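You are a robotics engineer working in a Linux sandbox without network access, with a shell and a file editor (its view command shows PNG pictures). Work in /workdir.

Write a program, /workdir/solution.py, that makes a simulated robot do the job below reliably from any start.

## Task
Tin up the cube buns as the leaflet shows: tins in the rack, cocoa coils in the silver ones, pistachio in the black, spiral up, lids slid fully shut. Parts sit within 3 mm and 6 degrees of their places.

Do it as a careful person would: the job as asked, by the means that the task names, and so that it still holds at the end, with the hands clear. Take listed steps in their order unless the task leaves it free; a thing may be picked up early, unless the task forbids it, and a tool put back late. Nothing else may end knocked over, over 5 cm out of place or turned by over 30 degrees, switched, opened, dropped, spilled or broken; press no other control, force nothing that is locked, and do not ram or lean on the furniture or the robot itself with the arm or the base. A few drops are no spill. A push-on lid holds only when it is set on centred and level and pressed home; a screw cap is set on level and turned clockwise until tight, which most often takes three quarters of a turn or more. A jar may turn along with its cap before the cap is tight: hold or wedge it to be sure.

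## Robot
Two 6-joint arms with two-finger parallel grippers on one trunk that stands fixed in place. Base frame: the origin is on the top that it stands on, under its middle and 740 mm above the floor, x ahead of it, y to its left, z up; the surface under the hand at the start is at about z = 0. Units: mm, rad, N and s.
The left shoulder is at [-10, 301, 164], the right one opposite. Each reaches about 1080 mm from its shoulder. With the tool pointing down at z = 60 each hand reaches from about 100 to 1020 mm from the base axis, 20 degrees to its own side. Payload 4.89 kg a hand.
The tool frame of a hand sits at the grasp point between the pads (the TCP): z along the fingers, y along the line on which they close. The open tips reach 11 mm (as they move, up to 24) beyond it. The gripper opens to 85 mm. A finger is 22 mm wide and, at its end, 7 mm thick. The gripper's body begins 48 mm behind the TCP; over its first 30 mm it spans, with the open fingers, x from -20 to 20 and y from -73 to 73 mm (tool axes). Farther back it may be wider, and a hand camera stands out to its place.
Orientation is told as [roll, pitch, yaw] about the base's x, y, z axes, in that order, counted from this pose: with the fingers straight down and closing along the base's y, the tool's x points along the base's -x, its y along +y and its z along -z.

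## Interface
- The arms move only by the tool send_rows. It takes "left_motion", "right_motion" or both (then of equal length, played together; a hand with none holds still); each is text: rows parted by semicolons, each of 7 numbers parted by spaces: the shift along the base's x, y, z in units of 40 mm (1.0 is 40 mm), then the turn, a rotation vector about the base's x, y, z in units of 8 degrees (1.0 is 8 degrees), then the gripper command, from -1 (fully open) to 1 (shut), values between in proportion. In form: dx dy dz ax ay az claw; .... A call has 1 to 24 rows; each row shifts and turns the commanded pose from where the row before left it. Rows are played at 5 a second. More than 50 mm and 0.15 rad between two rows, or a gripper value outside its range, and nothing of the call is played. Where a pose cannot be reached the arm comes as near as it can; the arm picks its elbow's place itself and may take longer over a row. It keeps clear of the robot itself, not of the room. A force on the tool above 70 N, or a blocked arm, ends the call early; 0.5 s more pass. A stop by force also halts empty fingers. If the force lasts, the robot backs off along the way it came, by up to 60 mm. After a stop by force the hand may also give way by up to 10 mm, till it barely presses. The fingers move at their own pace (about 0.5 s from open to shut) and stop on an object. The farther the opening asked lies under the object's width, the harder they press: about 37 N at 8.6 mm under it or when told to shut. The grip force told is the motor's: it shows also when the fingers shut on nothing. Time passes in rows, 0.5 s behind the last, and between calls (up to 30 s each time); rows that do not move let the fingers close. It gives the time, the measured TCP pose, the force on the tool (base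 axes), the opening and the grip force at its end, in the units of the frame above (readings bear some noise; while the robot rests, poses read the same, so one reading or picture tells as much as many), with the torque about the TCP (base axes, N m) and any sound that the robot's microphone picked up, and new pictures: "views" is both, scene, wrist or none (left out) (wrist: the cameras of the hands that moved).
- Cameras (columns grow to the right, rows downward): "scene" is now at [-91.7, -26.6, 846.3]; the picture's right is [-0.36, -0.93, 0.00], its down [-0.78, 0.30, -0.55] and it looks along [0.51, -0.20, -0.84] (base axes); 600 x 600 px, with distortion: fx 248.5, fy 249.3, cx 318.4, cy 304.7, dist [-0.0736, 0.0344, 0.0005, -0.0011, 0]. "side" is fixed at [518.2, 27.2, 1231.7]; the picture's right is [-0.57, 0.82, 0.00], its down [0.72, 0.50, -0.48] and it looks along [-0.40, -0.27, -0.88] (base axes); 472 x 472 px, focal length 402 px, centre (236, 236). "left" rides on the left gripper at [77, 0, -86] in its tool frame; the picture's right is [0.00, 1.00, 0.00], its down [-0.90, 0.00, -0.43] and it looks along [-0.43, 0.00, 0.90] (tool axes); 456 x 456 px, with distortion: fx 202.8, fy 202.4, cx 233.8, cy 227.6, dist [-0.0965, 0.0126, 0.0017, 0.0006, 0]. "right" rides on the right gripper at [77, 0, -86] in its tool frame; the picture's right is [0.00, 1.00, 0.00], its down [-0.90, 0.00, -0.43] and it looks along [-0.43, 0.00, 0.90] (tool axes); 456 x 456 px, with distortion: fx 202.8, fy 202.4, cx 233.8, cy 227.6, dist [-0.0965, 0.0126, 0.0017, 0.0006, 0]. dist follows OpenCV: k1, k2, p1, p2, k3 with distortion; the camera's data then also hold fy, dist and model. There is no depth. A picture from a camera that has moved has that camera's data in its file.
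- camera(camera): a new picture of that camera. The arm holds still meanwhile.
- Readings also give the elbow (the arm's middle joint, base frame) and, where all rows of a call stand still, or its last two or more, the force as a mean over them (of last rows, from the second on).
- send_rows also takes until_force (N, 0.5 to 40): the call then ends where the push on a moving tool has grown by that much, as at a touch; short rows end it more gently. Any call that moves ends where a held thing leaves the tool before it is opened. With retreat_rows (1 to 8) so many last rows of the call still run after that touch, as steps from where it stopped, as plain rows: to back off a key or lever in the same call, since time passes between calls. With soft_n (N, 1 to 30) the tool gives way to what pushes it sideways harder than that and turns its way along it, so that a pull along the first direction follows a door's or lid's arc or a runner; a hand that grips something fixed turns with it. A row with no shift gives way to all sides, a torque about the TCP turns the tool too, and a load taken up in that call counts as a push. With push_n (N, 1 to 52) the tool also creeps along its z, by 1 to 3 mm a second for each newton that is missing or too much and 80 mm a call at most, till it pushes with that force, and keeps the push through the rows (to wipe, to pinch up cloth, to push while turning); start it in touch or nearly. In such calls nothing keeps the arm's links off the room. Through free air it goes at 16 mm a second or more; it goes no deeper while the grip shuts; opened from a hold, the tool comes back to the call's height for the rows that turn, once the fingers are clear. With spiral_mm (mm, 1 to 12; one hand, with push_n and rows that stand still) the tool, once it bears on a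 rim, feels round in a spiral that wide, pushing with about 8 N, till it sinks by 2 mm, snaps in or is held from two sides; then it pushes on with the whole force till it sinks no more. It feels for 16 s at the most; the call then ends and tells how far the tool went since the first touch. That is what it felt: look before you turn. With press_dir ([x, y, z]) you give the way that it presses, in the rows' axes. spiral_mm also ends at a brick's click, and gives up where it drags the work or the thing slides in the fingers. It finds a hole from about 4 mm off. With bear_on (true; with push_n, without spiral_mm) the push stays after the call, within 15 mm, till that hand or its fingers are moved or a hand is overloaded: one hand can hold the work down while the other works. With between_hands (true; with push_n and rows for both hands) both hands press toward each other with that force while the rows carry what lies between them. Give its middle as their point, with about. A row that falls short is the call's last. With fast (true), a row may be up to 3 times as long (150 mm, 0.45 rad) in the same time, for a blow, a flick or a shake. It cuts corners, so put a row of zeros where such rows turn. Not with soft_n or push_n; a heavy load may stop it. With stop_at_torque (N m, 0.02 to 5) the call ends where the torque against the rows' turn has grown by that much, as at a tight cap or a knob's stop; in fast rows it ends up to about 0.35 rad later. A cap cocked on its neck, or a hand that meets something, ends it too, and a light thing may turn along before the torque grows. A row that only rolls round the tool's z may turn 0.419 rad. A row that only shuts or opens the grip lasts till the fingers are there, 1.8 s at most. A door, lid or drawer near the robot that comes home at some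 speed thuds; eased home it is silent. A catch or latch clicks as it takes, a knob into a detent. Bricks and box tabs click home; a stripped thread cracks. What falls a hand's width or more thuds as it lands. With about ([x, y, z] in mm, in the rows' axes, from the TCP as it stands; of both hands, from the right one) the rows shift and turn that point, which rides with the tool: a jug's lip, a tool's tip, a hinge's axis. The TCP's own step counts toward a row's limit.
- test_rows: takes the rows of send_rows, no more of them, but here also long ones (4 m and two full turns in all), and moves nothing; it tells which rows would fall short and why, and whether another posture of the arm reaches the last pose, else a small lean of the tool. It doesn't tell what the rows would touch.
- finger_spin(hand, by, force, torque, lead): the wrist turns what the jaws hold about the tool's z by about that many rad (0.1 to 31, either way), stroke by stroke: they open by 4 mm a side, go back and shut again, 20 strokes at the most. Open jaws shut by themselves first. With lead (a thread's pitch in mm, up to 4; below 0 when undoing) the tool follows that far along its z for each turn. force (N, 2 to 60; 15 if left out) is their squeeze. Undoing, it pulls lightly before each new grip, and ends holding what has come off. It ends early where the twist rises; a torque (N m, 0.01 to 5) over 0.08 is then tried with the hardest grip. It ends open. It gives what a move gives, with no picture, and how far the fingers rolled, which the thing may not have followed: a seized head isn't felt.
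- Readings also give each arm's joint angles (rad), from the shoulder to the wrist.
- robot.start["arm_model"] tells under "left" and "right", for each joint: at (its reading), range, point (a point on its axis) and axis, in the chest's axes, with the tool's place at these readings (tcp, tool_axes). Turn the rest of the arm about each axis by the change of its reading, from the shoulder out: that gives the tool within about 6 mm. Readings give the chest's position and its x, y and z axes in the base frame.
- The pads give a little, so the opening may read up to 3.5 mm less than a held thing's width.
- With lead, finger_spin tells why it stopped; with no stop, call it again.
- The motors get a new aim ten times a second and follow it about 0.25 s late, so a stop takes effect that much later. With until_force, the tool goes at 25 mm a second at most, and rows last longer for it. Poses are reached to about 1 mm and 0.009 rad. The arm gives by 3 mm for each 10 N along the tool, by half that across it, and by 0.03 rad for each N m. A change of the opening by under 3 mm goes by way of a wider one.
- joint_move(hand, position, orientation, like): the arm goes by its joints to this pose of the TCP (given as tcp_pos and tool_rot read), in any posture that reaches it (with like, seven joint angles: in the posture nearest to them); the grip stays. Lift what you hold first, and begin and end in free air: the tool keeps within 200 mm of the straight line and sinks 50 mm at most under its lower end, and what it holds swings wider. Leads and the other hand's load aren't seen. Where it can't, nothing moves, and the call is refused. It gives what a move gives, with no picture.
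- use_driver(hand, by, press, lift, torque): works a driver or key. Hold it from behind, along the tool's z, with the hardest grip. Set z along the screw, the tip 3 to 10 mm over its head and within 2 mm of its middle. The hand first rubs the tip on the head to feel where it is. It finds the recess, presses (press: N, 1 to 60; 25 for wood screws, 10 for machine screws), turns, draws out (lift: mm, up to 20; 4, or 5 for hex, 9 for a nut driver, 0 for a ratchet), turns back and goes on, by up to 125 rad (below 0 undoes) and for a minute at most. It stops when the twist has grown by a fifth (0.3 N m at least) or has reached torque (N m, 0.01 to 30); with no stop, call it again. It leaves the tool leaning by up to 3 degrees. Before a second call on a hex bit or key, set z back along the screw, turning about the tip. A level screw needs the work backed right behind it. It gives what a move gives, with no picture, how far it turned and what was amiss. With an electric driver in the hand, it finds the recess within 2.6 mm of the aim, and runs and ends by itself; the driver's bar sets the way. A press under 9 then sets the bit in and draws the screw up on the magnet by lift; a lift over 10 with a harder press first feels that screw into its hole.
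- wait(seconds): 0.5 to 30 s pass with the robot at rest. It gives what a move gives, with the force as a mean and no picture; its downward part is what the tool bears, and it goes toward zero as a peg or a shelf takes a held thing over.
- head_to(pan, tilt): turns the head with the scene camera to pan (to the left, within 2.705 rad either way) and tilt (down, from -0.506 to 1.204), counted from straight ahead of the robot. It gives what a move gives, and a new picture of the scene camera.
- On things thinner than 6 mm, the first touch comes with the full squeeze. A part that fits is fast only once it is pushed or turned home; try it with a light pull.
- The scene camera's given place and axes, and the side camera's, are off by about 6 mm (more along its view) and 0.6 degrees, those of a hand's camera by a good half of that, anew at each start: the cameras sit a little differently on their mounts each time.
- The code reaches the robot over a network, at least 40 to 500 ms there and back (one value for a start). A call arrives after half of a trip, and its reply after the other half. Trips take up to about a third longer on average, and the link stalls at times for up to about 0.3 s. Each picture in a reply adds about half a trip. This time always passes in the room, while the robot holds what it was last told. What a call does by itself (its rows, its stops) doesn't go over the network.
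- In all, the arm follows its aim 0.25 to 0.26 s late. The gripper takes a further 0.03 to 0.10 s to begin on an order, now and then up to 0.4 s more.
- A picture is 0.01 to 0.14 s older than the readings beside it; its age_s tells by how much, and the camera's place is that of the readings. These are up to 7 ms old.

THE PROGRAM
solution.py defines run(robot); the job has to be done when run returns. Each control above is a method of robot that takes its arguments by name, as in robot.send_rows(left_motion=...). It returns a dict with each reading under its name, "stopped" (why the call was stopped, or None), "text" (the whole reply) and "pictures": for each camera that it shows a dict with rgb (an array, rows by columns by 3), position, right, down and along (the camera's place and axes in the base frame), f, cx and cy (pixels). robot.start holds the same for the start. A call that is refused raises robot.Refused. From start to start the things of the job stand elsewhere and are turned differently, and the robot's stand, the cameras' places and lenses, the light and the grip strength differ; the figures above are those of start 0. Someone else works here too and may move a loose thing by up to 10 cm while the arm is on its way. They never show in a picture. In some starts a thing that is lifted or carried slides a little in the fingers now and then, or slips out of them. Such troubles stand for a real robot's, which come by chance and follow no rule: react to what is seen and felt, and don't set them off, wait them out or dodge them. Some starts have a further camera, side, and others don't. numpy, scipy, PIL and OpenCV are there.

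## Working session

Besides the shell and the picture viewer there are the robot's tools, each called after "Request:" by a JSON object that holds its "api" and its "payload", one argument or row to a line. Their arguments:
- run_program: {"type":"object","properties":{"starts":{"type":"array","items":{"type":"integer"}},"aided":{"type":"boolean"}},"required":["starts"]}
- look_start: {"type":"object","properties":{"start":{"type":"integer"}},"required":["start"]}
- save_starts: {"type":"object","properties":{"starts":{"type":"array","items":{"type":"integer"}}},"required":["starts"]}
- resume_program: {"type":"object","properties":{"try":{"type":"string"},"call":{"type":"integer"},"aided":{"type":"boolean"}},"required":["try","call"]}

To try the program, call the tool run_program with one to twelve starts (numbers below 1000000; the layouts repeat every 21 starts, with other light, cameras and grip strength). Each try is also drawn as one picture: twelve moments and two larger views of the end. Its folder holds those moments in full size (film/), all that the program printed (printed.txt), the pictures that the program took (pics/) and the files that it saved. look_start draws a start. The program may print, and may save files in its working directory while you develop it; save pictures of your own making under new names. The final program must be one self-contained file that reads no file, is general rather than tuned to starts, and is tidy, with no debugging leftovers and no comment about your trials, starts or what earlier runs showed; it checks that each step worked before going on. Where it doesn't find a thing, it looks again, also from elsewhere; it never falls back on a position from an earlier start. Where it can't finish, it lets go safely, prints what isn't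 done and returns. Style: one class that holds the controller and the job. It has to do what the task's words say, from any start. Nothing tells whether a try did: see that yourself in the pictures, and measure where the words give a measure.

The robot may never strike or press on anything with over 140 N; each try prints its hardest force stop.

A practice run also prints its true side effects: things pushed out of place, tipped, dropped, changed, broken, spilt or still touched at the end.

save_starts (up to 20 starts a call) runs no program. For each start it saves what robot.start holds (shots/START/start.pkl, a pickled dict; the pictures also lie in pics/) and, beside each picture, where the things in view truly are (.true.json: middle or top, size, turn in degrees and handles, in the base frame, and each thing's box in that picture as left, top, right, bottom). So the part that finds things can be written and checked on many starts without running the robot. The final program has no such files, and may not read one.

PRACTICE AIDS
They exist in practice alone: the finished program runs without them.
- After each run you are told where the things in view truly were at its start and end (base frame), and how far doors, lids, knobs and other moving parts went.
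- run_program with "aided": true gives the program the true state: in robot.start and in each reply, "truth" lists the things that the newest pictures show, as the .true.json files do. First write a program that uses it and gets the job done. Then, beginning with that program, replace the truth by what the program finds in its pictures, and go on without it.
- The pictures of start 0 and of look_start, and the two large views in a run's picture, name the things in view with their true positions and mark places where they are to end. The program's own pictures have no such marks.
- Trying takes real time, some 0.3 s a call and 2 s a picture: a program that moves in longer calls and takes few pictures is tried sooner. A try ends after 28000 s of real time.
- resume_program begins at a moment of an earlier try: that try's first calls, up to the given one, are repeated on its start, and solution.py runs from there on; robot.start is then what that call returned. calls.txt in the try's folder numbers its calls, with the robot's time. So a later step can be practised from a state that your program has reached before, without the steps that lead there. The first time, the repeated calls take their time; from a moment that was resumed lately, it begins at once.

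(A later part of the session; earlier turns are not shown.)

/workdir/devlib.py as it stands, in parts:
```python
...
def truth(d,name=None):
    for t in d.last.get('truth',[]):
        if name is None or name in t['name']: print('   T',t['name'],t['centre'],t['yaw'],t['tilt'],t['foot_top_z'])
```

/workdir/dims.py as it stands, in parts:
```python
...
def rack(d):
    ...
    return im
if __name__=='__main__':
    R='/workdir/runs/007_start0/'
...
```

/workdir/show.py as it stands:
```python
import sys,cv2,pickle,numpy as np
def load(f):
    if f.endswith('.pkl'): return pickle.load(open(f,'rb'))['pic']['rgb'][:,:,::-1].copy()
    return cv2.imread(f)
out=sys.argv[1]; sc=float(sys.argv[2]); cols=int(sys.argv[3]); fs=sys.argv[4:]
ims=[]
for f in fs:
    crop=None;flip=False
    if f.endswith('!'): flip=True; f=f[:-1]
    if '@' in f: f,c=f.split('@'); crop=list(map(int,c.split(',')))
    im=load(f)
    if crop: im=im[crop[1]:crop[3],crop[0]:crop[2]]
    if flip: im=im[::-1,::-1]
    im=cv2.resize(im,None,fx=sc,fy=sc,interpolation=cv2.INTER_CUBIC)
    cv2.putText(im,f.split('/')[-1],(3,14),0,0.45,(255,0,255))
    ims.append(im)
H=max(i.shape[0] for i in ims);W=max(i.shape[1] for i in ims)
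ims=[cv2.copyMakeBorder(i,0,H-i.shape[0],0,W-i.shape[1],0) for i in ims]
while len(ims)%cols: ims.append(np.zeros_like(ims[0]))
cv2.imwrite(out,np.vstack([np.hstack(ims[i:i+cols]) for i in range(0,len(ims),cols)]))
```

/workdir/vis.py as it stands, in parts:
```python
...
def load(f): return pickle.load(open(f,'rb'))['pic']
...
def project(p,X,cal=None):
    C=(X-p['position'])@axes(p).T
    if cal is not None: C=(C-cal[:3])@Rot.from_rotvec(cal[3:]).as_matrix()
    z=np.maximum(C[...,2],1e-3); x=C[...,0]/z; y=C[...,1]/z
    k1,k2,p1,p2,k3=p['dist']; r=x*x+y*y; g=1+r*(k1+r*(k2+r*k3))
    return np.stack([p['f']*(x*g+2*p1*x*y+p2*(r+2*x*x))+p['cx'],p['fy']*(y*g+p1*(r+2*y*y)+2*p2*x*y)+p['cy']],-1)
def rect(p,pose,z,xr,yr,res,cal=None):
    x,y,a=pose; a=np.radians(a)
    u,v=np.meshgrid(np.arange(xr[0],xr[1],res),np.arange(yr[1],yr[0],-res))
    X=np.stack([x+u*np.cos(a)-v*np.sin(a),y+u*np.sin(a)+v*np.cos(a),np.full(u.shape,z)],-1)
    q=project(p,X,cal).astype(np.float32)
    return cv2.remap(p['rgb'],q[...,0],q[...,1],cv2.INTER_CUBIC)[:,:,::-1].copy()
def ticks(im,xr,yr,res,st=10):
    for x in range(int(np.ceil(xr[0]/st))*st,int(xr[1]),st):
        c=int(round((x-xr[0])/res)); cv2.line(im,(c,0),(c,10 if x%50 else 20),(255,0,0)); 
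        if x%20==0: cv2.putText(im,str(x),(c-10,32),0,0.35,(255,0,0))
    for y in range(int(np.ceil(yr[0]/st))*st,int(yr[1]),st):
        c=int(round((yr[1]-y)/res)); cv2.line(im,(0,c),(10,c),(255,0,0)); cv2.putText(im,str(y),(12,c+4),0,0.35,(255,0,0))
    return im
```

View /workdir/v.png

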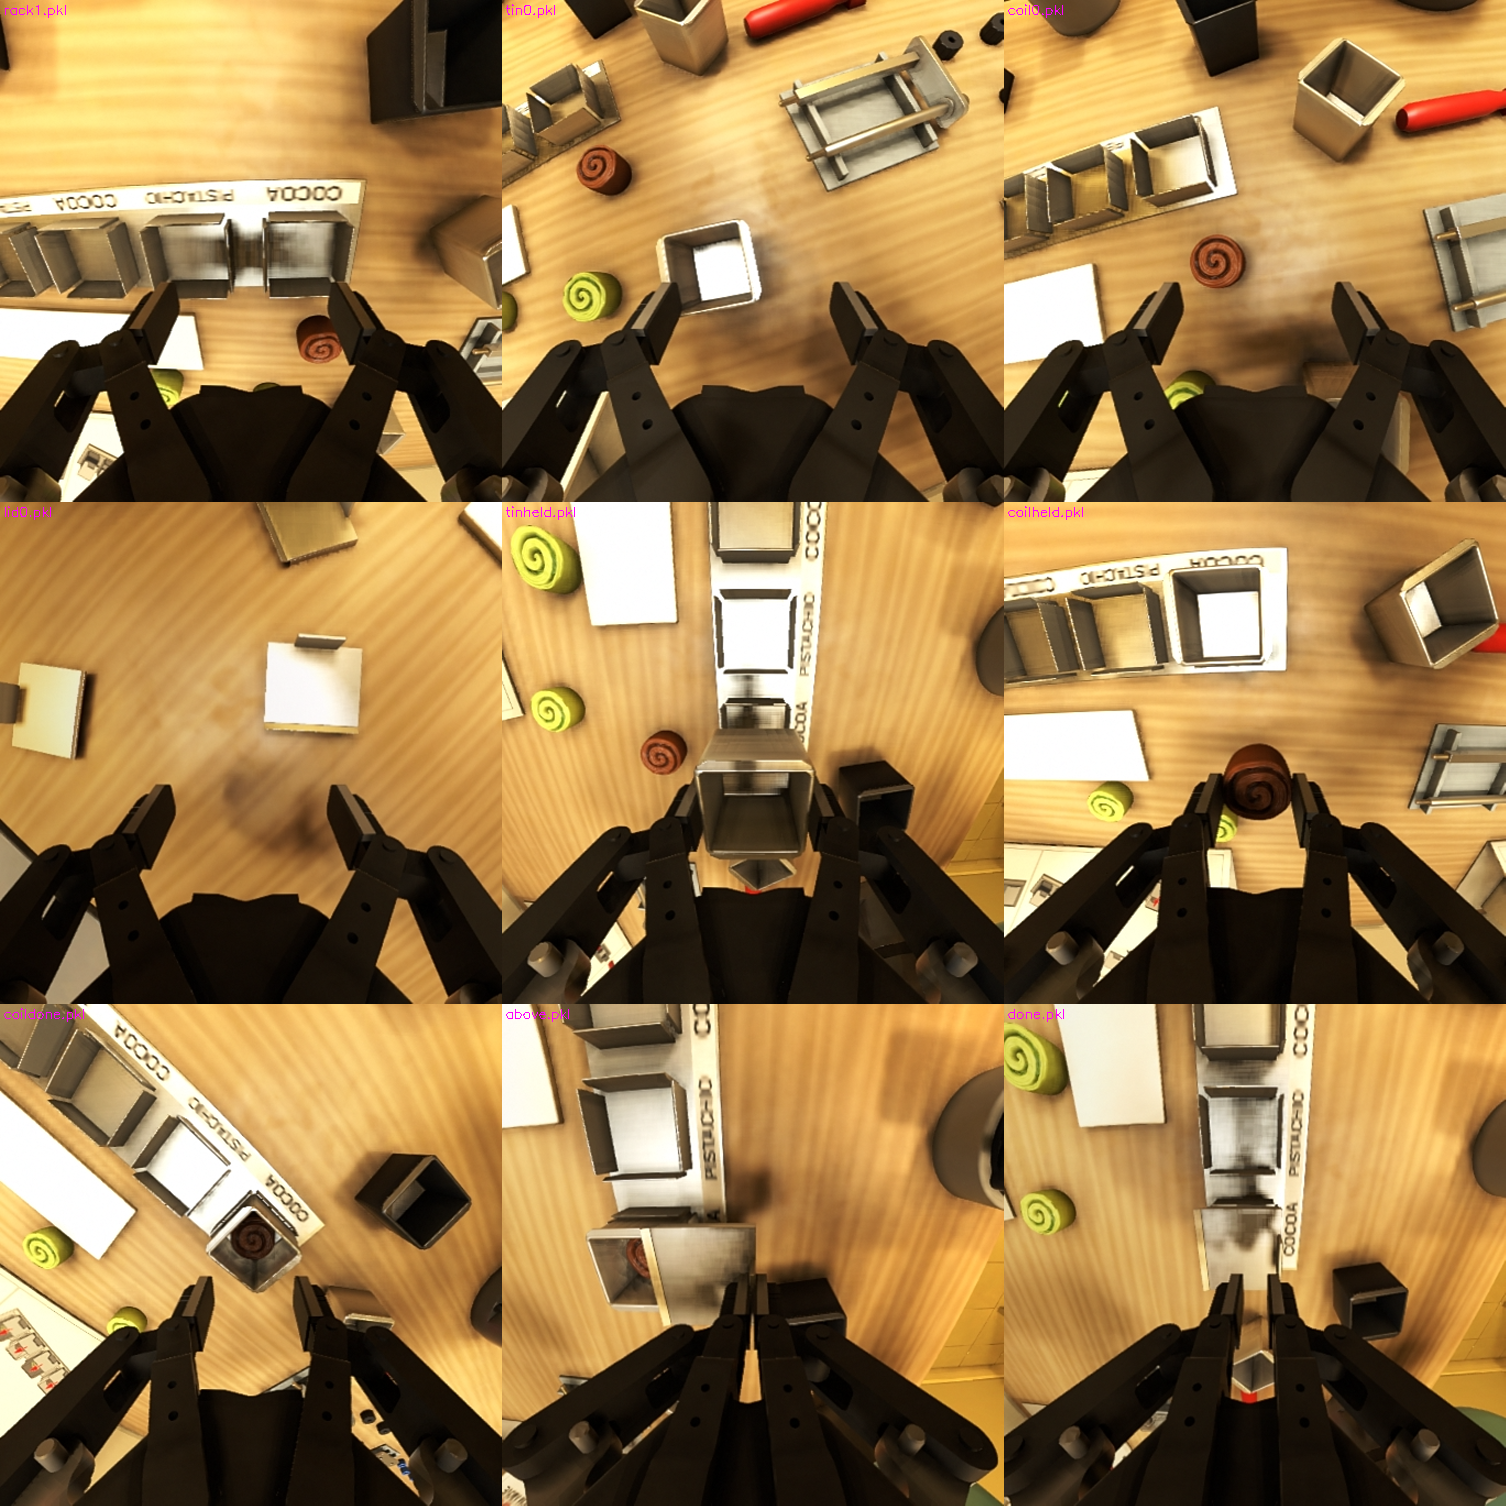

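```bash
cd /workdir; python - <<'E'
import json
d=json.load(open('shots/8/pics/000_scene.true.json'))
print({k:v for k,v in d.items() if k!='things'})
for t in d['things']:
    if t['tilt'] or 'rack' in t['name'] or 'lid' in t['name']: print(t)
d=json.load(open('shots/9/pics/000_scene.true.json'))
for t in d['things']:
    if 'leaf' in t['name']: print(t)
E
cat runs/009_start0/printed.txt | tail -30; tail -5 runs/009_start0/calls.txt
```

```text
{'time_s': 0.0}
{'name': 'tin rack', 'centre': [231.0, -373.0, 15.0], 'size': [360.0, 94.0, 29.0], 'yaw': -85.0, 'tilt': 0, 'foot_top_z': [0.0, 29.0], 'box': [261, 381, 386, 424]}
{'name': 'sliding lid', 'centre': [145.0, -643.0, 13.0], 'size': [70.0, 63.0, 25.0], 'yaw': 128.0, 'tilt': 0, 'foot_top_z': [0.0, 25.0], 'box': [226, 344, 256, 374]}
{'name': 'sliding lid', 'centre': [468.0, -660.0, 13.0], 'size': [70.0, 63.0, 25.0], 'yaw': -103.0, 'tilt': 0, 'foot_top_z': [0.0, 25.0], 'box': [193, 453, 226, 485]}
{'name': 'sliding lid', 'centre': [350.0, -718.0, 13.0], 'size': [70.0, 63.0, 25.0], 'yaw': 150.0, 'tilt': 0, 'foot_top_z': [0.0, 25.0], 'box': [184, 406, 217, 439]}
{'name': 'pistachio dough coil', 'centre': [426.0, -433.0, 19.0], 'size': [43.0, 43.0, 27.0], 'yaw': 72.0, 'tilt': 19, 'foot_top_z': [-2.0, 41.0], 'box': [283, 458, 299, 476]}
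{'name': 'sliding lid', 'centre': [332.0, -610.0, 13.0], 'size': [70.0, 63.0, 25.0], 'yaw': -176.0, 'tilt': 0, 'foot_top_z': [0.0, 25.0], 'box': [225, 409, 251, 437]}
{'name': 'docker frame', 'centre': [406.0, 172.0, 24.0], 'size': [86.0, 30.0, 158.0], 'yaw': -180.0, 'tilt': 90, 'foot_top_z': [9.0, 39.0], 'box': [502, 503, 540, 517]}
{'name': 'leaflet', 'centre': [608.0, 139.0, 133.0], 'size': [420.0, 193.0, 265.0], 'yaw': -87.0, 'tilt': 0, 'foot_top_z': [0.0, 265.0], 'box': [27, 276, 149, 494]}
t=110.8 right -> [241.8  96.9  86.8] at [240.3  96.6  87.4] err [-1.5 -0.3  0.6] rot 0.4 F [-5.4, 2.9, 3.5] M [0.05, 0.1, -0.15] w 3.2 g 31.6 stop None
      [('left_mean force', [0.14, 0.23, 0.06]), ('right_mean force', [-5.1, 2.81, 3.17])]
   T tin rack [261.0, -35.0, 15.0] -89.0 0 [0.0, 29.0]
   T sliding lid [115.0, -301.0, 13.0] -171.0 0 [0.0, 25.0]
   T sliding lid [198.0, -641.0, 13.0] -59.0 0 [0.0, 25.0]
   T sliding lid [270.0, 95.0, 67.0] -89.0 0 [54.0, 79.0]
   T sliding lid [248.0, -395.0, 13.0] 153.0 0 [0.0, 25.0]
   T tin rack [261.0, -35.0, 15.0] -89.0 0 [0.0, 29.0]
   T cube tin [255.0, 247.0, 28.0] 37.0 0 [0.0, 56.0]
   T cube tin [139.0, 164.0, 28.0] 101.0 0 [0.0, 56.0]
   T cube tin [269.0, 96.0, 31.0] -89.0 0 [3.0, 59.0]
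   T cube tin [94.0, -135.0, 28.0] 167.0 0 [0.0, 56.0]
t=112.7 right -> [241.8  96.9  86.8] at [240.1  96.6  87.4] err [-1.7 -0.3  0.6] rot 0.4 F [-0.2, 0.6, 0.1] M [-0.03, 0.03, -0.03] w 14.0 g 0.1 stop None
t=113.7 right -> [255.8  97.2 130. ] at [256.2  96.5 129.5] err [ 0.4 -0.7 -0.5] rot 0.4 F [0.2, -0.1, -0.1] M [0.04, 0.03, 0.0] w 14.0 g 0.1 stop None
   T tin rack [261.0, -35.0, 15.0] -89.0 0 [0.0, 29.0]
   T cube tin [255.0, 247.0, 28.0] 37.0 0 [0.0, 56.0]
   T cocoa dough coil [292.0, -258.0, 14.0] -11.0 0 [0.0, 28.0]
   T sliding lid [115.0, -301.0, 13.0] -171.0 0 [0.0, 25.0]
   T cube tin [139.0, 164.0, 28.0] 101.0 0 [0.0, 56.0]
   T pistachio dough coil [440.0, -49.0, 14.0] -109.0 0 [0.0, 27.0]
   T sliding lid [198.0, -641.0, 13.0] -59.0 0 [0.0, 25.0]
   T cube tin [269.0, 96.0, 31.0] -89.0 0 [3.0, 59.0]
   T cocoa dough coil [268.0, 96.0, 21.0] -11.0 0 [7.0, 35.0]
   T sliding lid [269.0, 96.0, 67.0] -89.0 0 [54.0, 79.0]
   T cube tin [94.0, -135.0, 28.0] 167.0 0 [0.0, 56.0]
   T pistachio dough coil [467.0, 75.0, 14.0] -133.0 0 [0.0, 27.0]
   T sliding lid [248.0, -395.0, 13.0] 153.0 0 [0.0, 25.0]
   T docker frame [406.0, 372.0, 24.0] -180.0 90 [9.0, 39.0]
   T drying board [406.0, 365.0, 10.0] -90.0 0 [0.0, 19.0]
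   T docker handle [264.0, 376.0, 12.0] -87.0 0 [0.0, 25.0]
88 110.9 s camera
89 112.7 s send_rows
90 113.7 s send_rows
91 113.7 s camera
92 113.8 s camera
```

```bash
cd /workdir; python show.py v.png 0.8 4 shots/{1,2,3,5,6,8,11,12,14,23,27,32}/pics/000_scene.png
```

```text
(no output)
```

View /workdir/v.png

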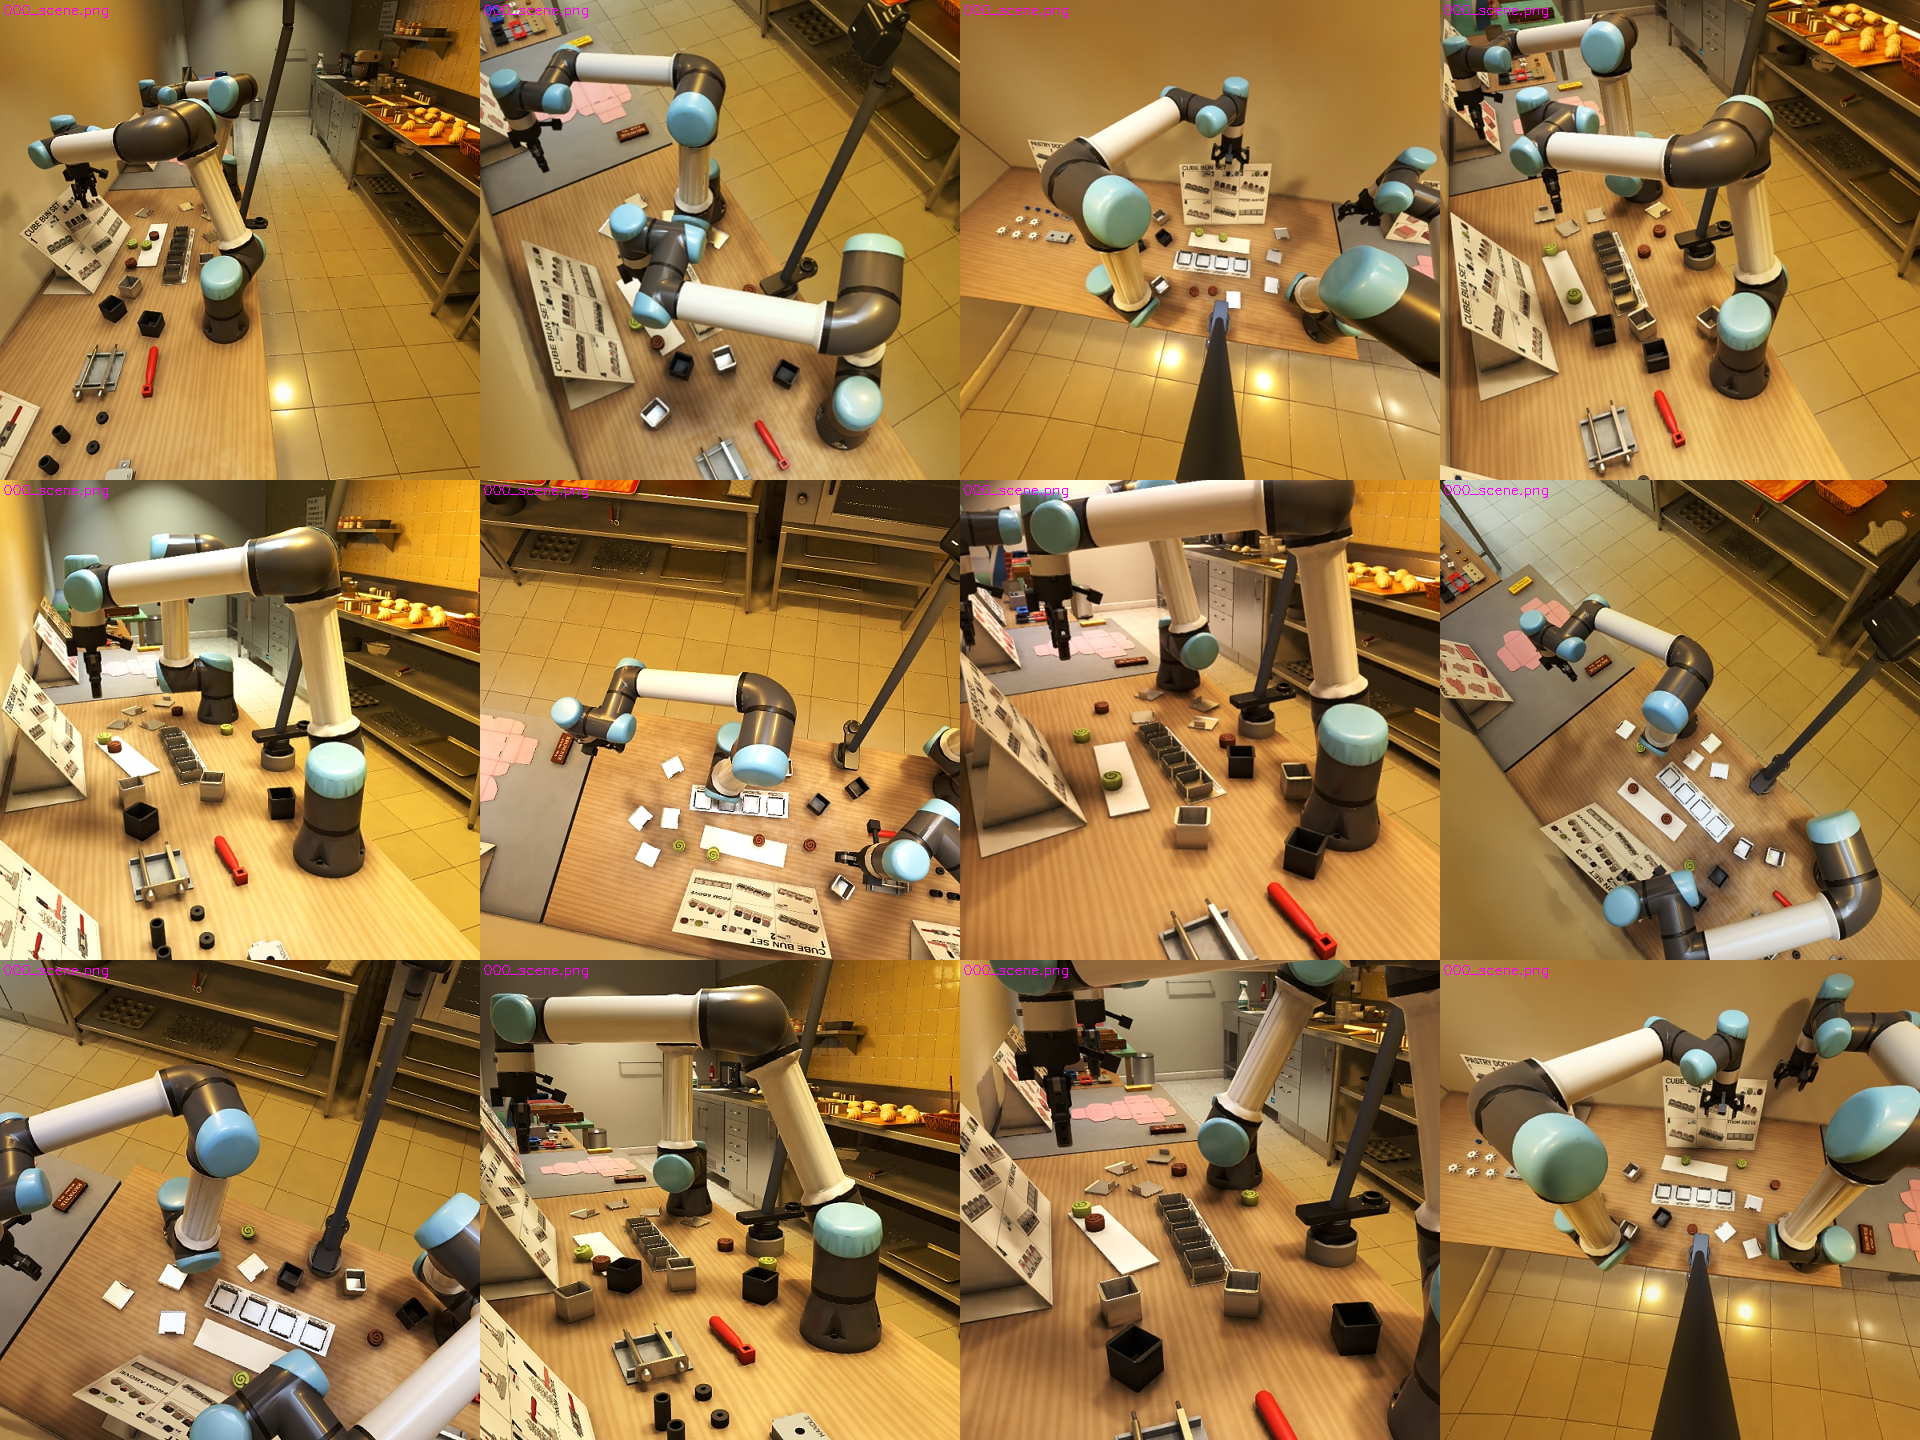

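```bash
cd /workdir; df -h . | tail -1; du -sh runs shots; cat runs/009_start0/pics/074_right.json | head -c 900; cat runs/009_start0/calls.txt | head -8
cat > motion.py <<'E'
import numpy as np
import cv2
from scipy.spatial.transform import Rotation as Rot

HANDS = ("left", "right")
SIDE = {"left": 1, "right": -1}
DOWN = np.diag([-1.0, 1.0, -1.0, 1.0])
WRIST, WRIST_OFFSET = 242.0, 133.0
OPEN = 85.0


def at(x=0.0, y=0.0, z=0.0, yaw=0.0):
    c, s = np.cos(np.radians(yaw)), np.sin(np.radians(yaw))
    return np.array([[c, -s, 0, x], [s, c, 0, y], [0, 0, 1, z], [0, 0, 0, 1.0]])


def turned(x=0.0, y=0.0, z=0.0):
    pose = np.eye(4)
    pose[:3, :3] = cv2.Rodrigues(np.radians([x, y, z]).astype(float))[0]
    return pose


def apply(pose, points):
    return points @ pose[:3, :3].T + pose[:3, 3]


def inverse(pose):
    return np.linalg.inv(pose)


def wrap(angle, period=360.0):
    return (angle + period / 2) % period - period / 2


def split(pose):
    """Lean (a level rotation vector) and yaw of a pose, in degrees."""
    axis = np.cross([0, 0, 1.0], pose[:3, 2])
    size = np.linalg.norm(axis)
    lean = np.degrees(np.arctan2(size, pose[2, 2])) * (axis / size if size > 1e-9 else np.array([1.0, 0, 0]))
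    flat = turned(*-lean) @ pose
    return lean, np.degrees(np.arctan2(flat[1, 0], flat[0, 0]))


def at_height(pose, z):
    return at(z=z - pose[2, 3]) @ pose


def tip_reach(gap):
    return np.interp(gap, [0, 15, 34, 43, 56, 70, 85], [24, 24.6, 23.1, 22.3, 19.9, 16, 10.9])


def box_distance(points, pose, low, high):
    local = apply(inverse(pose), points)
    out = np.maximum(np.array(low) - local, local - np.array(high))
    return np.linalg.norm(np.maximum(out, 0), axis=-1) + np.minimum(out.max(-1), 0)


def hand_points(gap):
    """Points on the outside of the fingers, the gripper and its camera, in the tool frame."""
    tip = tip_reach(gap)
    fingers = [(x * wide, y * (gap / 2 + thick), tip - back) for x in (-1, 0, 1) for y in (-1, 1)
               for back, wide, thick in ((0, 11, 0), (0, 11, 8), (18, 11, 10), (34, 11, 17), (46, 18, 31), (70, 20, 33))]
    body = [(45 * np.cos(a), 45 * np.sin(a), z) for a in np.arange(8) * np.pi / 4 for z in (-75, -130, -190, -250)]
    camera = [(x, y, z) for x in (60, 100) for y in (-25, 25) for z in (-72, -115)]
    return np.array(fingers + body + camera, float)


class Stopped(Exception):
    pass


class Motion:
    def __init__(self, robot):
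        self.robot = robot
        self.read = robot.start
        chest = np.array(robot.start["chest position"][:2])
        self.base = {h: chest + robot.start["arm_model"][h]["point"][0][:2] for h in HANDS}
        self.aim = {h: self.tool(h) for h in HANDS}
        self.gap = {h: OPEN for h in HANDS}
        self.parked = {h: False for h in HANDS}
        self.safe_x = 410.0

    def tool(self, hand):
        pose = at(*self.read[hand + "_tcp_pos"])
        pose[:3, :3] = Rot.from_euler("xyz", self.read[hand + "_tool_rot"]).as_matrix()
        return pose @ DOWN

    def width(self, hand):
        return self.read[hand + "_gripper_width"]

    def bearing(self, hand, pose):
        """Direction of the arm and distance of its wrist from its base."""
        x, y = apply(pose, np.array([0, 0, -WRIST]))[:2] - self.base[hand]
        radius = np.hypot(x, y)
        return np.degrees(np.arctan2(y, x) + SIDE[hand] * np.arcsin(min(1, WRIST_OFFSET / radius))), radius

    def roll(self, hand, pose):
        return wrap(split(pose @ DOWN)[1] - self.bearing(hand, pose)[0])

    def posed(self, hand, place, lean, roll):
        pose = at(*place) @ turned(*lean)
        return pose @ at(yaw=self.bearing(hand, pose @ DOWN)[0] + roll) @ DOWN

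    def rows(self, hand, path, step, turn):
        rows, last = [], self.aim[hand]
        claw = 1 - 2 * self.gap[hand] / OPEN
        for pose in path:
            shift = pose[:3, 3] - last[:3, 3]
            spin = np.degrees(Rot.from_matrix(pose[:3, :3] @ last[:3, :3].T).as_rotvec())
            count = int(max(1, np.ceil(np.linalg.norm(shift) / step), np.ceil(np.linalg.norm(spin) / turn)))
            rows += [" ".join(f"{v:.5f}" for v in (*shift / count / 40, *spin / count / 8, claw))] * count
            last = pose
        return rows

    def follow(self, hand, path, gap=None, step=48.0, rest=0, touch=None):
        """Move through the poses; returns why the move ended early, if it did."""
        if gap is not None:
            self.gap[hand] = float(np.clip(gap, 0, OPEN))
        rows = self.rows(hand, list(path) + [path[-1]] * rest, step, 8.3)
        guard = {"until_force": touch} if touch else {}
        self.parked[hand] = False
        for first in range(0, len(rows), 24):
            self.read = self.robot.send_rows(**{hand + "_motion": ";".join(rows[first:first + 24])}, **guard)
            why = self.read["stopped"] or next((key for key in self.read if "out of reach" in key), None)
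            if why:
                self.aim[hand] = self.tool(hand)
                return why
        self.aim[hand] = path[-1]
        return None

    def go(self, hand, path, **how):
        why = self.follow(hand, path, **how)
        if why:
            raise Stopped(why)

    def grip(self, hand, gap):
        self.go(hand, [self.aim[hand]], gap=gap, rest=1)
        return self.width(hand)

    def reachable(self, hand, path):
        keep = np.unique(np.r_[np.linspace(0, len(path) - 1, 16).round(), np.arange(len(path))[-4:]]).astype(int)
        rows = self.rows(hand, [path[i] for i in keep], 4000, 180)
        try:
            reply = self.robot.test_rows(**{hand + "_motion": ";".join(rows)})
        except self.robot.Refused:
            return False
        self.note = reply["text"]
        return "fall short" not in reply["text"]

    def track(self, hand, start, end):
        """Way-points in the plane that bend round the arms' bases and the camera's pole."""
        length = np.linalg.norm(end - start)
        along = np.linspace(0, length, int(length / 10) + 2)
        points = np.linspace(start, end, len(along))
        for centre, radius in [(self.base[h], 300 if h == hand else 220) for h in HANDS] + [(np.zeros(2), 190)]:
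            out = points - centre
            far = np.linalg.norm(out, axis=1) + 1e-6
            wanted = np.minimum(radius, np.minimum(far[0] + along, far[-1] + length - along))
            points = centre + out * (np.maximum(far, wanted) / far)[:, None]
        return points

    def route(self, hand, goal, height):
        """Poses from the present aim up to the height, across and down to the goal."""
        start = self.aim[hand]
        first, last = (at_height(p, max(height, p[2, 3])) for p in (start, goal))
        a, b = (at(x=min(0, self.safe_x - p[0, 3]) * (p[2, 3] < 300)) @ p for p in (first, last))
        if np.linalg.norm(first[:2, 3] - last[:2, 3]) < 40 and abs(self.roll(hand, a) - self.roll(hand, b)) < 20:
            return [first, last, goal] if first[2, 3] > start[2, 3] + 1 else [goal]
        points = self.track(hand, a[:2, 3], b[:2, 3])
        along = np.r_[0, np.cumsum(np.linalg.norm(np.diff(points, axis=0), axis=1) + 1e-6)]
        leans, rolls = [split(p @ DOWN)[0] for p in (a, b)], [self.roll(hand, p) for p in (a, b)]
        swing = abs(rolls[1] - rolls[0] + self.bearing(hand, b)[0] - self.bearing(hand, a)[0])
        path = [first, a]
        for t in np.linspace(0, 1, int(max(along[-1] / 44, swing / 7.5)) + 2)[1:]:
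            place = [np.interp(t * along[-1], along, points[:, k]) for k in (0, 1)] + [a[2, 3] + t * (b[2, 3] - a[2, 3])]
            path.append(self.posed(hand, place, leans[0] + t * (leans[1] - leans[0]), rolls[0] + t * (rolls[1] - rolls[0])))
        path += [last, goal]
        return [p for p, q in zip(path, [start] + path) if not np.allclose(p, q, atol=1e-3)] or [goal]

    def swung(self, hand, angle):
        place = self.base[hand] + 380 * np.array([np.cos(np.radians(angle)), SIDE[hand] * np.sin(np.radians(angle))])
        return self.posed(hand, (*place, 330), np.zeros(3), 0)

    def park(self, hand):
        """Swing an arm round to the back, out of the other one's way."""
        if not self.parked[hand]:
            x, y = self.aim[hand][:2, 3] - self.base[hand]
            angle = np.clip(np.degrees(np.arctan2(SIDE[hand] * y, x)), -40, 135)
            arc = [self.swung(hand, a) for a in np.linspace(angle, 135, int((135 - angle) / 7) + 2)]
            self.go(hand, self.route(hand, arc[0], 200) + arc[1:], gap=OPEN)
            self.parked[hand] = True

    def use(self, hand):
        """Park the other arm and bring this one to the front."""
        self.park(HANDS[hand == "left"])
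        if self.parked[hand]:
            self.go(hand, [self.swung(hand, a) for a in np.linspace(135, 0, 21)[1:]])
E
cat > solution.py <<'E'
import sys; sys.path.insert(0,'/workdir')
from motion import *
import pickle
def run(robot):
    m=Motion(robot); shots=[]; truth={}
    def snap(h,tag):
        r=robot.camera(camera=h); p=dict(r['pictures'][h]); p['png']=cv2.imencode('.png',p.pop('rgb'))[1]
        shots.append(dict(tag=tag,hand=h,pic=p,read={k:v for k,v in r.items() if k not in('pictures','text')}))
        for t in r['truth']: truth[t['name']]=t
    try:
        for h in HANDS:
            m.go(h,[at_height(m.aim[h],350)])
        for h in HANDS:
            m.use(h); s=SIDE[h]
            for x,y,yaw in [(270,720,30),(450,600,0),(450,380,0),(450,130,0),(430,-120,0),(330,-330,0),(210,-130,0),(210,110,0)]:
                why=m.follow(h,m.route(h,at(x,y*s,310,yaw*s)@DOWN,310))
                if why: print(h,x,y,why)
                snap(h,'survey')
            r=truth['tin rack']; rack=at(*r['centre'][:2],0,r['yaw'])
            for x,y,yaw in [(-90,40,90),(90,40,90),(60,9,0),(-60,9,180),(0,-10,40),(0,-10,140)]:
                path=m.route(h,rack@at(x,y,140,yaw)@DOWN,140)
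                if m.reachable(h,path):
                    why=m.follow(h,path)
                    if why: print(h,x,y,why)
                    snap(h,'rack')
                else: print(h,x,y,yaw,m.note)
    finally:
        pickle.dump(shots,open('shots.pkl','wb'))
    print(m.read['time'])
E
```

```text
/dev/vda        252G  1.7G   80G   3% /
105M	runs
171M	shots
{"position": [268.6, -497.0, 119.6], "right": [-0.6364, 0.7714, -0.0018], "down": [0.6965, 0.5756, 0.4285], "along": [0.3315, 0.2714, -0.9035], "f": 202.8, "cx": 233.8, "cy": 227.6, "fy": 202.4, "dist": [-0.0965, 0.0126, 0.0017, 0.0006, 0], "model": "radial", "age_s": 0.114}1 2.1 s send_rows
2 4.9 s send_rows
3 7.2 s send_rows
4 7.2 s camera
5 10.1 s send_rows
6 10.1 s camera
7 12.9 s send_rows
8 12.9 s camera
```

Request:
{"api": "run_program", "payload": {
  "starts": [0,8],
  "aided": true
}}

```text
start 0: the program ran to its end; ended at 100 s after 75 calls; force stops 0; side effects: none; picture: runs/010_start0/film.png
truly, at the start (base frame, mm): tin rack middle [260.0, -34.0, 15.0], turned -89.0 degrees; cube tin middle [255.0, 247.0, 28.0], turned 37.0 degrees; cocoa dough coil middle [292.0, -258.0, 14.0], turned -11.0 degrees; sliding lid middle [115.0, -301.0, 13.0], turned -171.0 degrees; cube tin middle [139.0, 164.0, 28.0], turned 101.0 degrees; pistachio dough coil middle [440.0, -49.0, 14.0], turned -109.0 degrees; sliding lid middle [198.0, -641.0, 13.0], turned -59.0 degrees; cube tin middle [489.0, 193.0, 28.0], turned -101.0 degrees; cocoa dough coil middle [360.0, 122.0, 14.0], turned -55.0 degrees; sliding lid middle [342.0, -553.0, 13.0], turned -138.0 degrees; cube tin middle [94.0, -135.0, 28.0], turned 167.0 degrees; pistachio dough coil middle [467.0, 75.0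, 14.0], turned -133.0 degrees; sliding lid middle [248.0, -395.0, 13.0], turned 153.0 degrees; leaflet middle [626.0, -123.0, 133.0], turned -88.0 degrees; brownie pack middle [146.0, -885.0, 9.0], turned -4.0 degrees; pastry board middle [376.0, -150.0, 4.0], turned -90.0 degrees
truly, at the end (base frame, mm): tin rack middle [260.0, -34.0, 15.0], turned -89.0 degrees; cube tin middle [255.0, 247.0, 28.0], turned 37.0 degrees; cocoa dough coil middle [292.0, -258.0, 14.0], turned -11.0 degrees; sliding lid middle [115.0, -301.0, 13.0], turned -171.0 degrees; cube tin middle [139.0, 164.0, 28.0], turned 101.0 degrees; pistachio dough coil middle [440.0, -49.0, 14.0], turned -109.0 degrees; sliding lid middle [198.0, -641.0, 13.0], turned -59.0 degrees; cube tin middle [489.0, 193.0, 28.0], turned -101.0 degrees; cocoa dough coil middle [360.0, 122.0, 14.0], turned -55.0 degrees; sliding lid middle [342.0, -553.0, 13.0], turned -138.0 degrees; cube tin middle [94.0, -135.0, 28.0], turned 167.0 degrees; pistachio dough coil middle [467.0, 75.0, 14.0], turned -133.0 degrees; sliding lid middle [248.0, -395.0, 13.0], turned 153.0 degrees; pastry board middle [376.0, -150.0, 4.0], turned -90.0 degrees; leaflet middle [626.0, -123.0, 133.0], turned -88.0 degrees; docker handle middle [264.0, 376.0, 12.0], turned -87.0 degrees
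99.7

start 8: the program crashed; ended at 49 s after 36 calls; force stops 0; side effects: none; picture: runs/010_start8/film.png
truly, at the start (base frame, mm): tin rack middle [231.0, -373.0, 15.0], turned -85.0 degrees; cube tin middle [91.0, -229.0, 28.0], turned 9.0 degrees; cocoa dough coil middle [344.0, -104.0, 14.0], turned -132.0 degrees; sliding lid middle [145.0, -643.0, 13.0], turned 128.0 degrees; cube tin middle [120.0, 47.0, 28.0], turned -46.0 degrees; pistachio dough coil middle [420.0, -554.0, 14.0], turned 107.0 degrees; sliding lid middle [468.0, -660.0, 13.0], turned -103.0 degrees; cube tin middle [463.0, 10.0, 28.0], turned -119.0 degrees; cocoa dough coil middle [357.0, -284.0, 22.0], turned -47.0 degrees; sliding lid middle [350.0, -718.0, 13.0], turned 150.0 degrees; cube tin middle [200.0, -90.0, 28.0], turned 59.0 degrees; pistachio dough coil middle [426.0, -433.0, 19.0], turned 72.0 degrees; sliding lid middle [332.0, -610.0, 13.0], turned -176.0 degrees; brownie pack middle [146.0, -1085.0, 9.0], turned -4.0 degrees; drying board middle [406.0, 165.0, 10.0], turned -90.0 degrees; docker frame middle [406.0, 172.0, 24.0], turned -180.0 degrees
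truly, at the end (base frame, mm): tin rack middle [231.0, -373.0, 15.0], turned -85.0 degrees; cube tin middle [91.0, -229.0, 28.0], turned 9.0 degrees; cocoa dough coil middle [344.0, -104.0, 14.0], turned -132.0 degrees; sliding lid middle [145.0, -643.0, 13.0], turned 128.0 degrees; cube tin middle [120.0, 47.0, 28.0], turned -46.0 degrees; pistachio dough coil middle [420.0, -554.0, 14.0], turned 107.0 degrees; sliding lid middle [468.0, -660.0, 13.0], turned -103.0 degrees; cube tin middle [463.0, 10.0, 28.0], turned -119.0 degrees; cocoa dough coil middle [357.0, -284.0, 22.0], turned -47.0 degrees; sliding lid middle [350.0, -718.0, 13.0], turned 150.0 degrees; cube tin middle [200.0, -90.0, 28.0], turned 59.0 degrees; pistachio dough coil middle [426.0, -433.0, 19.0], turned 72.0 degrees; sliding lid middle [332.0, -610.0, 13.0], turned -176.0 degrees; pastry board middle [384.0, -333.0, 4.0], turned -94.0 degrees; leaflet middle [580.0, -280.0, 133.0], turned -89.0 degrees
left 90 40 90 left hand would fall short: row 5 (row 5: joint 3 at its end (1 is at the shoulder); short by 11.0 mm and 0.0 rad; no clear posture reaches the last pose from here; it does with the tool turned by [-0.524, -0.052, 0.0] rad about the base axes)
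Traceback (most recent call last):
  File "solution.py", line 14, in run
    m.use(h); s=SIDE[h]
    ~~~~~^^^
  File "/workdir/motion.py", line 195, in use
    self.park(HANDS[hand == "left"])
    ~~~~~~~~~^^^^^^^^^^^^^^^^^^^^^^^
  File "/workdir/motion.py", line 190, in park
    self.go(hand, self.route(hand, arc[0], 200) + arc[1:], gap=OPEN)
    ~~~~~~~^^^^^^^^^^^^^^^^^^^^^^^^^^^^^^^^^^^^^^^^^^^^^^^^^^^^^^^^^
  File "/workdir/motion.py", line 134, in go
    raise Stopped(why)
motion.Stopped: left hand out of reach, approached as far as the arm can
```

```bash
cd /workdir; cat > mont.py <<'E'
import sys,pickle,cv2,numpy as np
def shots(run):
    S=pickle.load(open(f'/workdir/runs/{run}/shots.pkl','rb'))
    for s in S: s['pic']['rgb']=cv2.imdecode(s['pic']['png'],1)
    return S
def tile(ims,cols,out='v.png'):
    H=max(i.shape[0] for i in ims);W=max(i.shape[1] for i in ims)
    ims=[cv2.copyMakeBorder(i,0,H-i.shape[0],0,W-i.shape[1],0) for i in ims]
    while len(ims)%cols: ims.append(np.zeros_like(ims[0]))
    cv2.imwrite(out,np.vstack([np.hstack(ims[i:i+cols]) for i in range(0,len(ims),cols)]))
if __name__=='__main__':
    S=shots(sys.argv[1]); sc=float(sys.argv[2]); cols=int(sys.argv[3]); ims=[]
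    idx=[]
    for a in sys.argv[4:]:
        if ':' in a: i,j=a.split(':'); idx+=range(int(i),min(int(j),len(S)))
        elif a.isdigit(): idx.append(int(a))
        else: idx+=[i for i,s in enumerate(S) if a in s['tag']]
    for i in idx:
        im=cv2.resize(S[i]['pic']['rgb'][:370,:,::-1],None,fx=sc,fy=sc,interpolation=cv2.INTER_CUBIC)
        cv2.putText(im,f"{i} {S[i]['hand'][0]} {S[i]['tag']}",(3,14),0,0.5,(255,0,255)); ims.append(im)
    tile(ims,cols)
E
python mont.py 010_start0 1 4 0:8 14:22; ls -la --time-style=full-iso runs/010_start0 runs/010_start8
```

```text
runs/010_start0:
total 9392
drwxr-xr-x  4 agent agent    4096 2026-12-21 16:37:24.737945402 +0000 .
drwxr-xr-x 11 agent agent    4096 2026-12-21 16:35:00.549940433 +0000 ..
-rw-r--r--  1 agent agent    1404 1970-01-01 00:00:00.000000000 +0000 calls.txt
drwxr-xr-x  2 agent agent    4096 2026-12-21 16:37:24.673945400 +0000 film
-rw-r--r--  1 agent agent 1153369 1970-01-01 00:00:00.000000000 +0000 film.png
drwxr-xr-x  2 agent agent    4096 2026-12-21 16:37:13.107755897 +0000 pics
-rw-r--r--  1 agent agent       5 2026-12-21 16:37:13.205945005 +0000 printed.txt
-rw-r--r--  1 agent agent 8430886 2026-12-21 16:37:13.205945005 +0000 shots.pkl
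-rw-r--r--  1 agent agent    1356 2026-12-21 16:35:00.554704580 +0000 solution.py

runs/010_start8:
total 4916
drwxr-xr-x  4 agent agent    4096 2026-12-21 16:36:13.265942939 +0000 .
drwxr-xr-x 11 agent agent    4096 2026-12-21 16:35:00.549940433 +0000 ..
-rw-r--r--  1 agent agent     669 1970-01-01 00:00:00.000000000 +0000 calls.txt
drwxr-xr-x  2 agent agent    4096 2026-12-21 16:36:13.229942938 +0000 film
-rw-r--r--  1 agent agent 1031645 1970-01-01 00:00:00.000000000 +0000 film.png
drwxr-xr-x  2 agent agent    4096 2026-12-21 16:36:00.469942498 +0000 pics
-rw-r--r--  1 agent agent    1031 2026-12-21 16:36:02.521942569 +0000 printed.txt
-rw-r--r--  1 agent agent 3971209 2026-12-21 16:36:02.513942569 +0000 shots.pkl
-rw-r--r--  1 agent agent    1356 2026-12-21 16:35:00.460959786 +0000 solution.py
```

View /workdir/v.png

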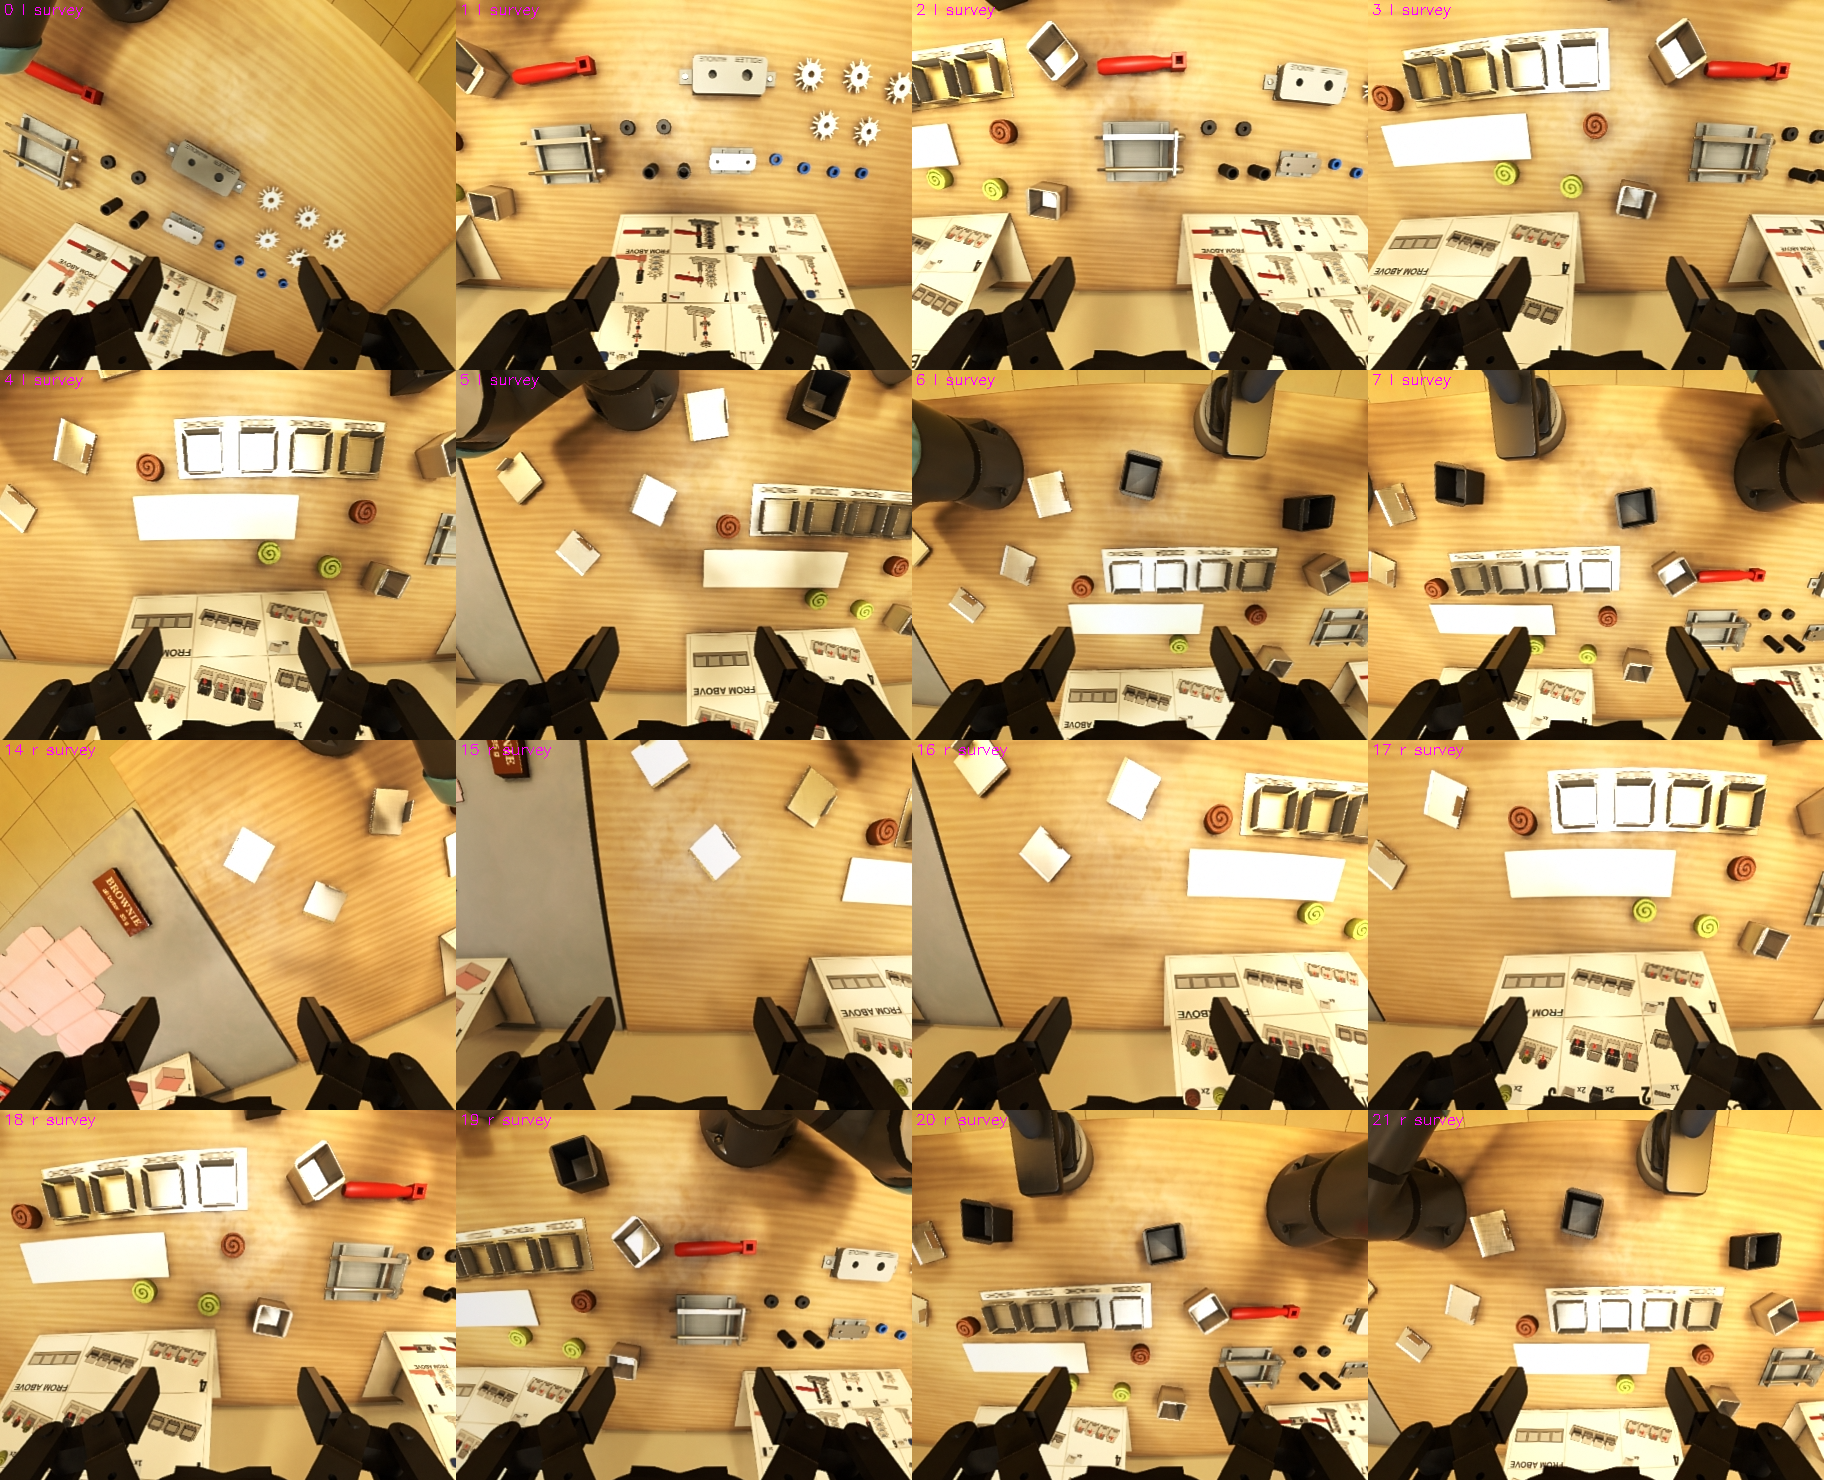

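```bash
cd /workdir; python - <<'E'
from mont import *
from vis import *
S=shots('010_start0'); cl=np.load('cal0.npy'); cr=np.load('cal0r.npy')
ims=[]
for z in (70,80):
  for i in (6,7,20,21):
    p=S[i]['pic']; c=cl if S[i]['hand']=='left' else cr
    ims.append(ticks(rect(p,(0,0,0),z,(-50,110),(-80,80),0.4,c),(-50,110),(-80,80),0.4))
for i in (3,4,17,18):
    p=S[i]['pic']; c=cl if S[i]['hand']=='left' else cr
    im=cv2.resize(p['rgb'][:,:,::-1],None,fx=1,fy=1)
    a=np.radians(-88); R=np.array([[np.cos(a),-np.sin(a),0],[np.sin(a),np.cos(a),0],[0,0,1]])
    P=np.array([[-210,-96.5,0],[210,-96.5,0],[210,38,265],[-210,38,265],[-210,-96.5,0],[-210,96.5,0],[-210,38,265]])
    for u,v in zip(P,P[1:]):
        q=project(p,np.linspace(u,v,30)@R.T+[626,-123,0],c)
        for x in q: cv2.circle(im,tuple(x.round().astype(int)),1,(255,0,0),-1)
    ims.append(im[56:,28:428])
tile(ims,4)
E
```

```text
(no output)
```

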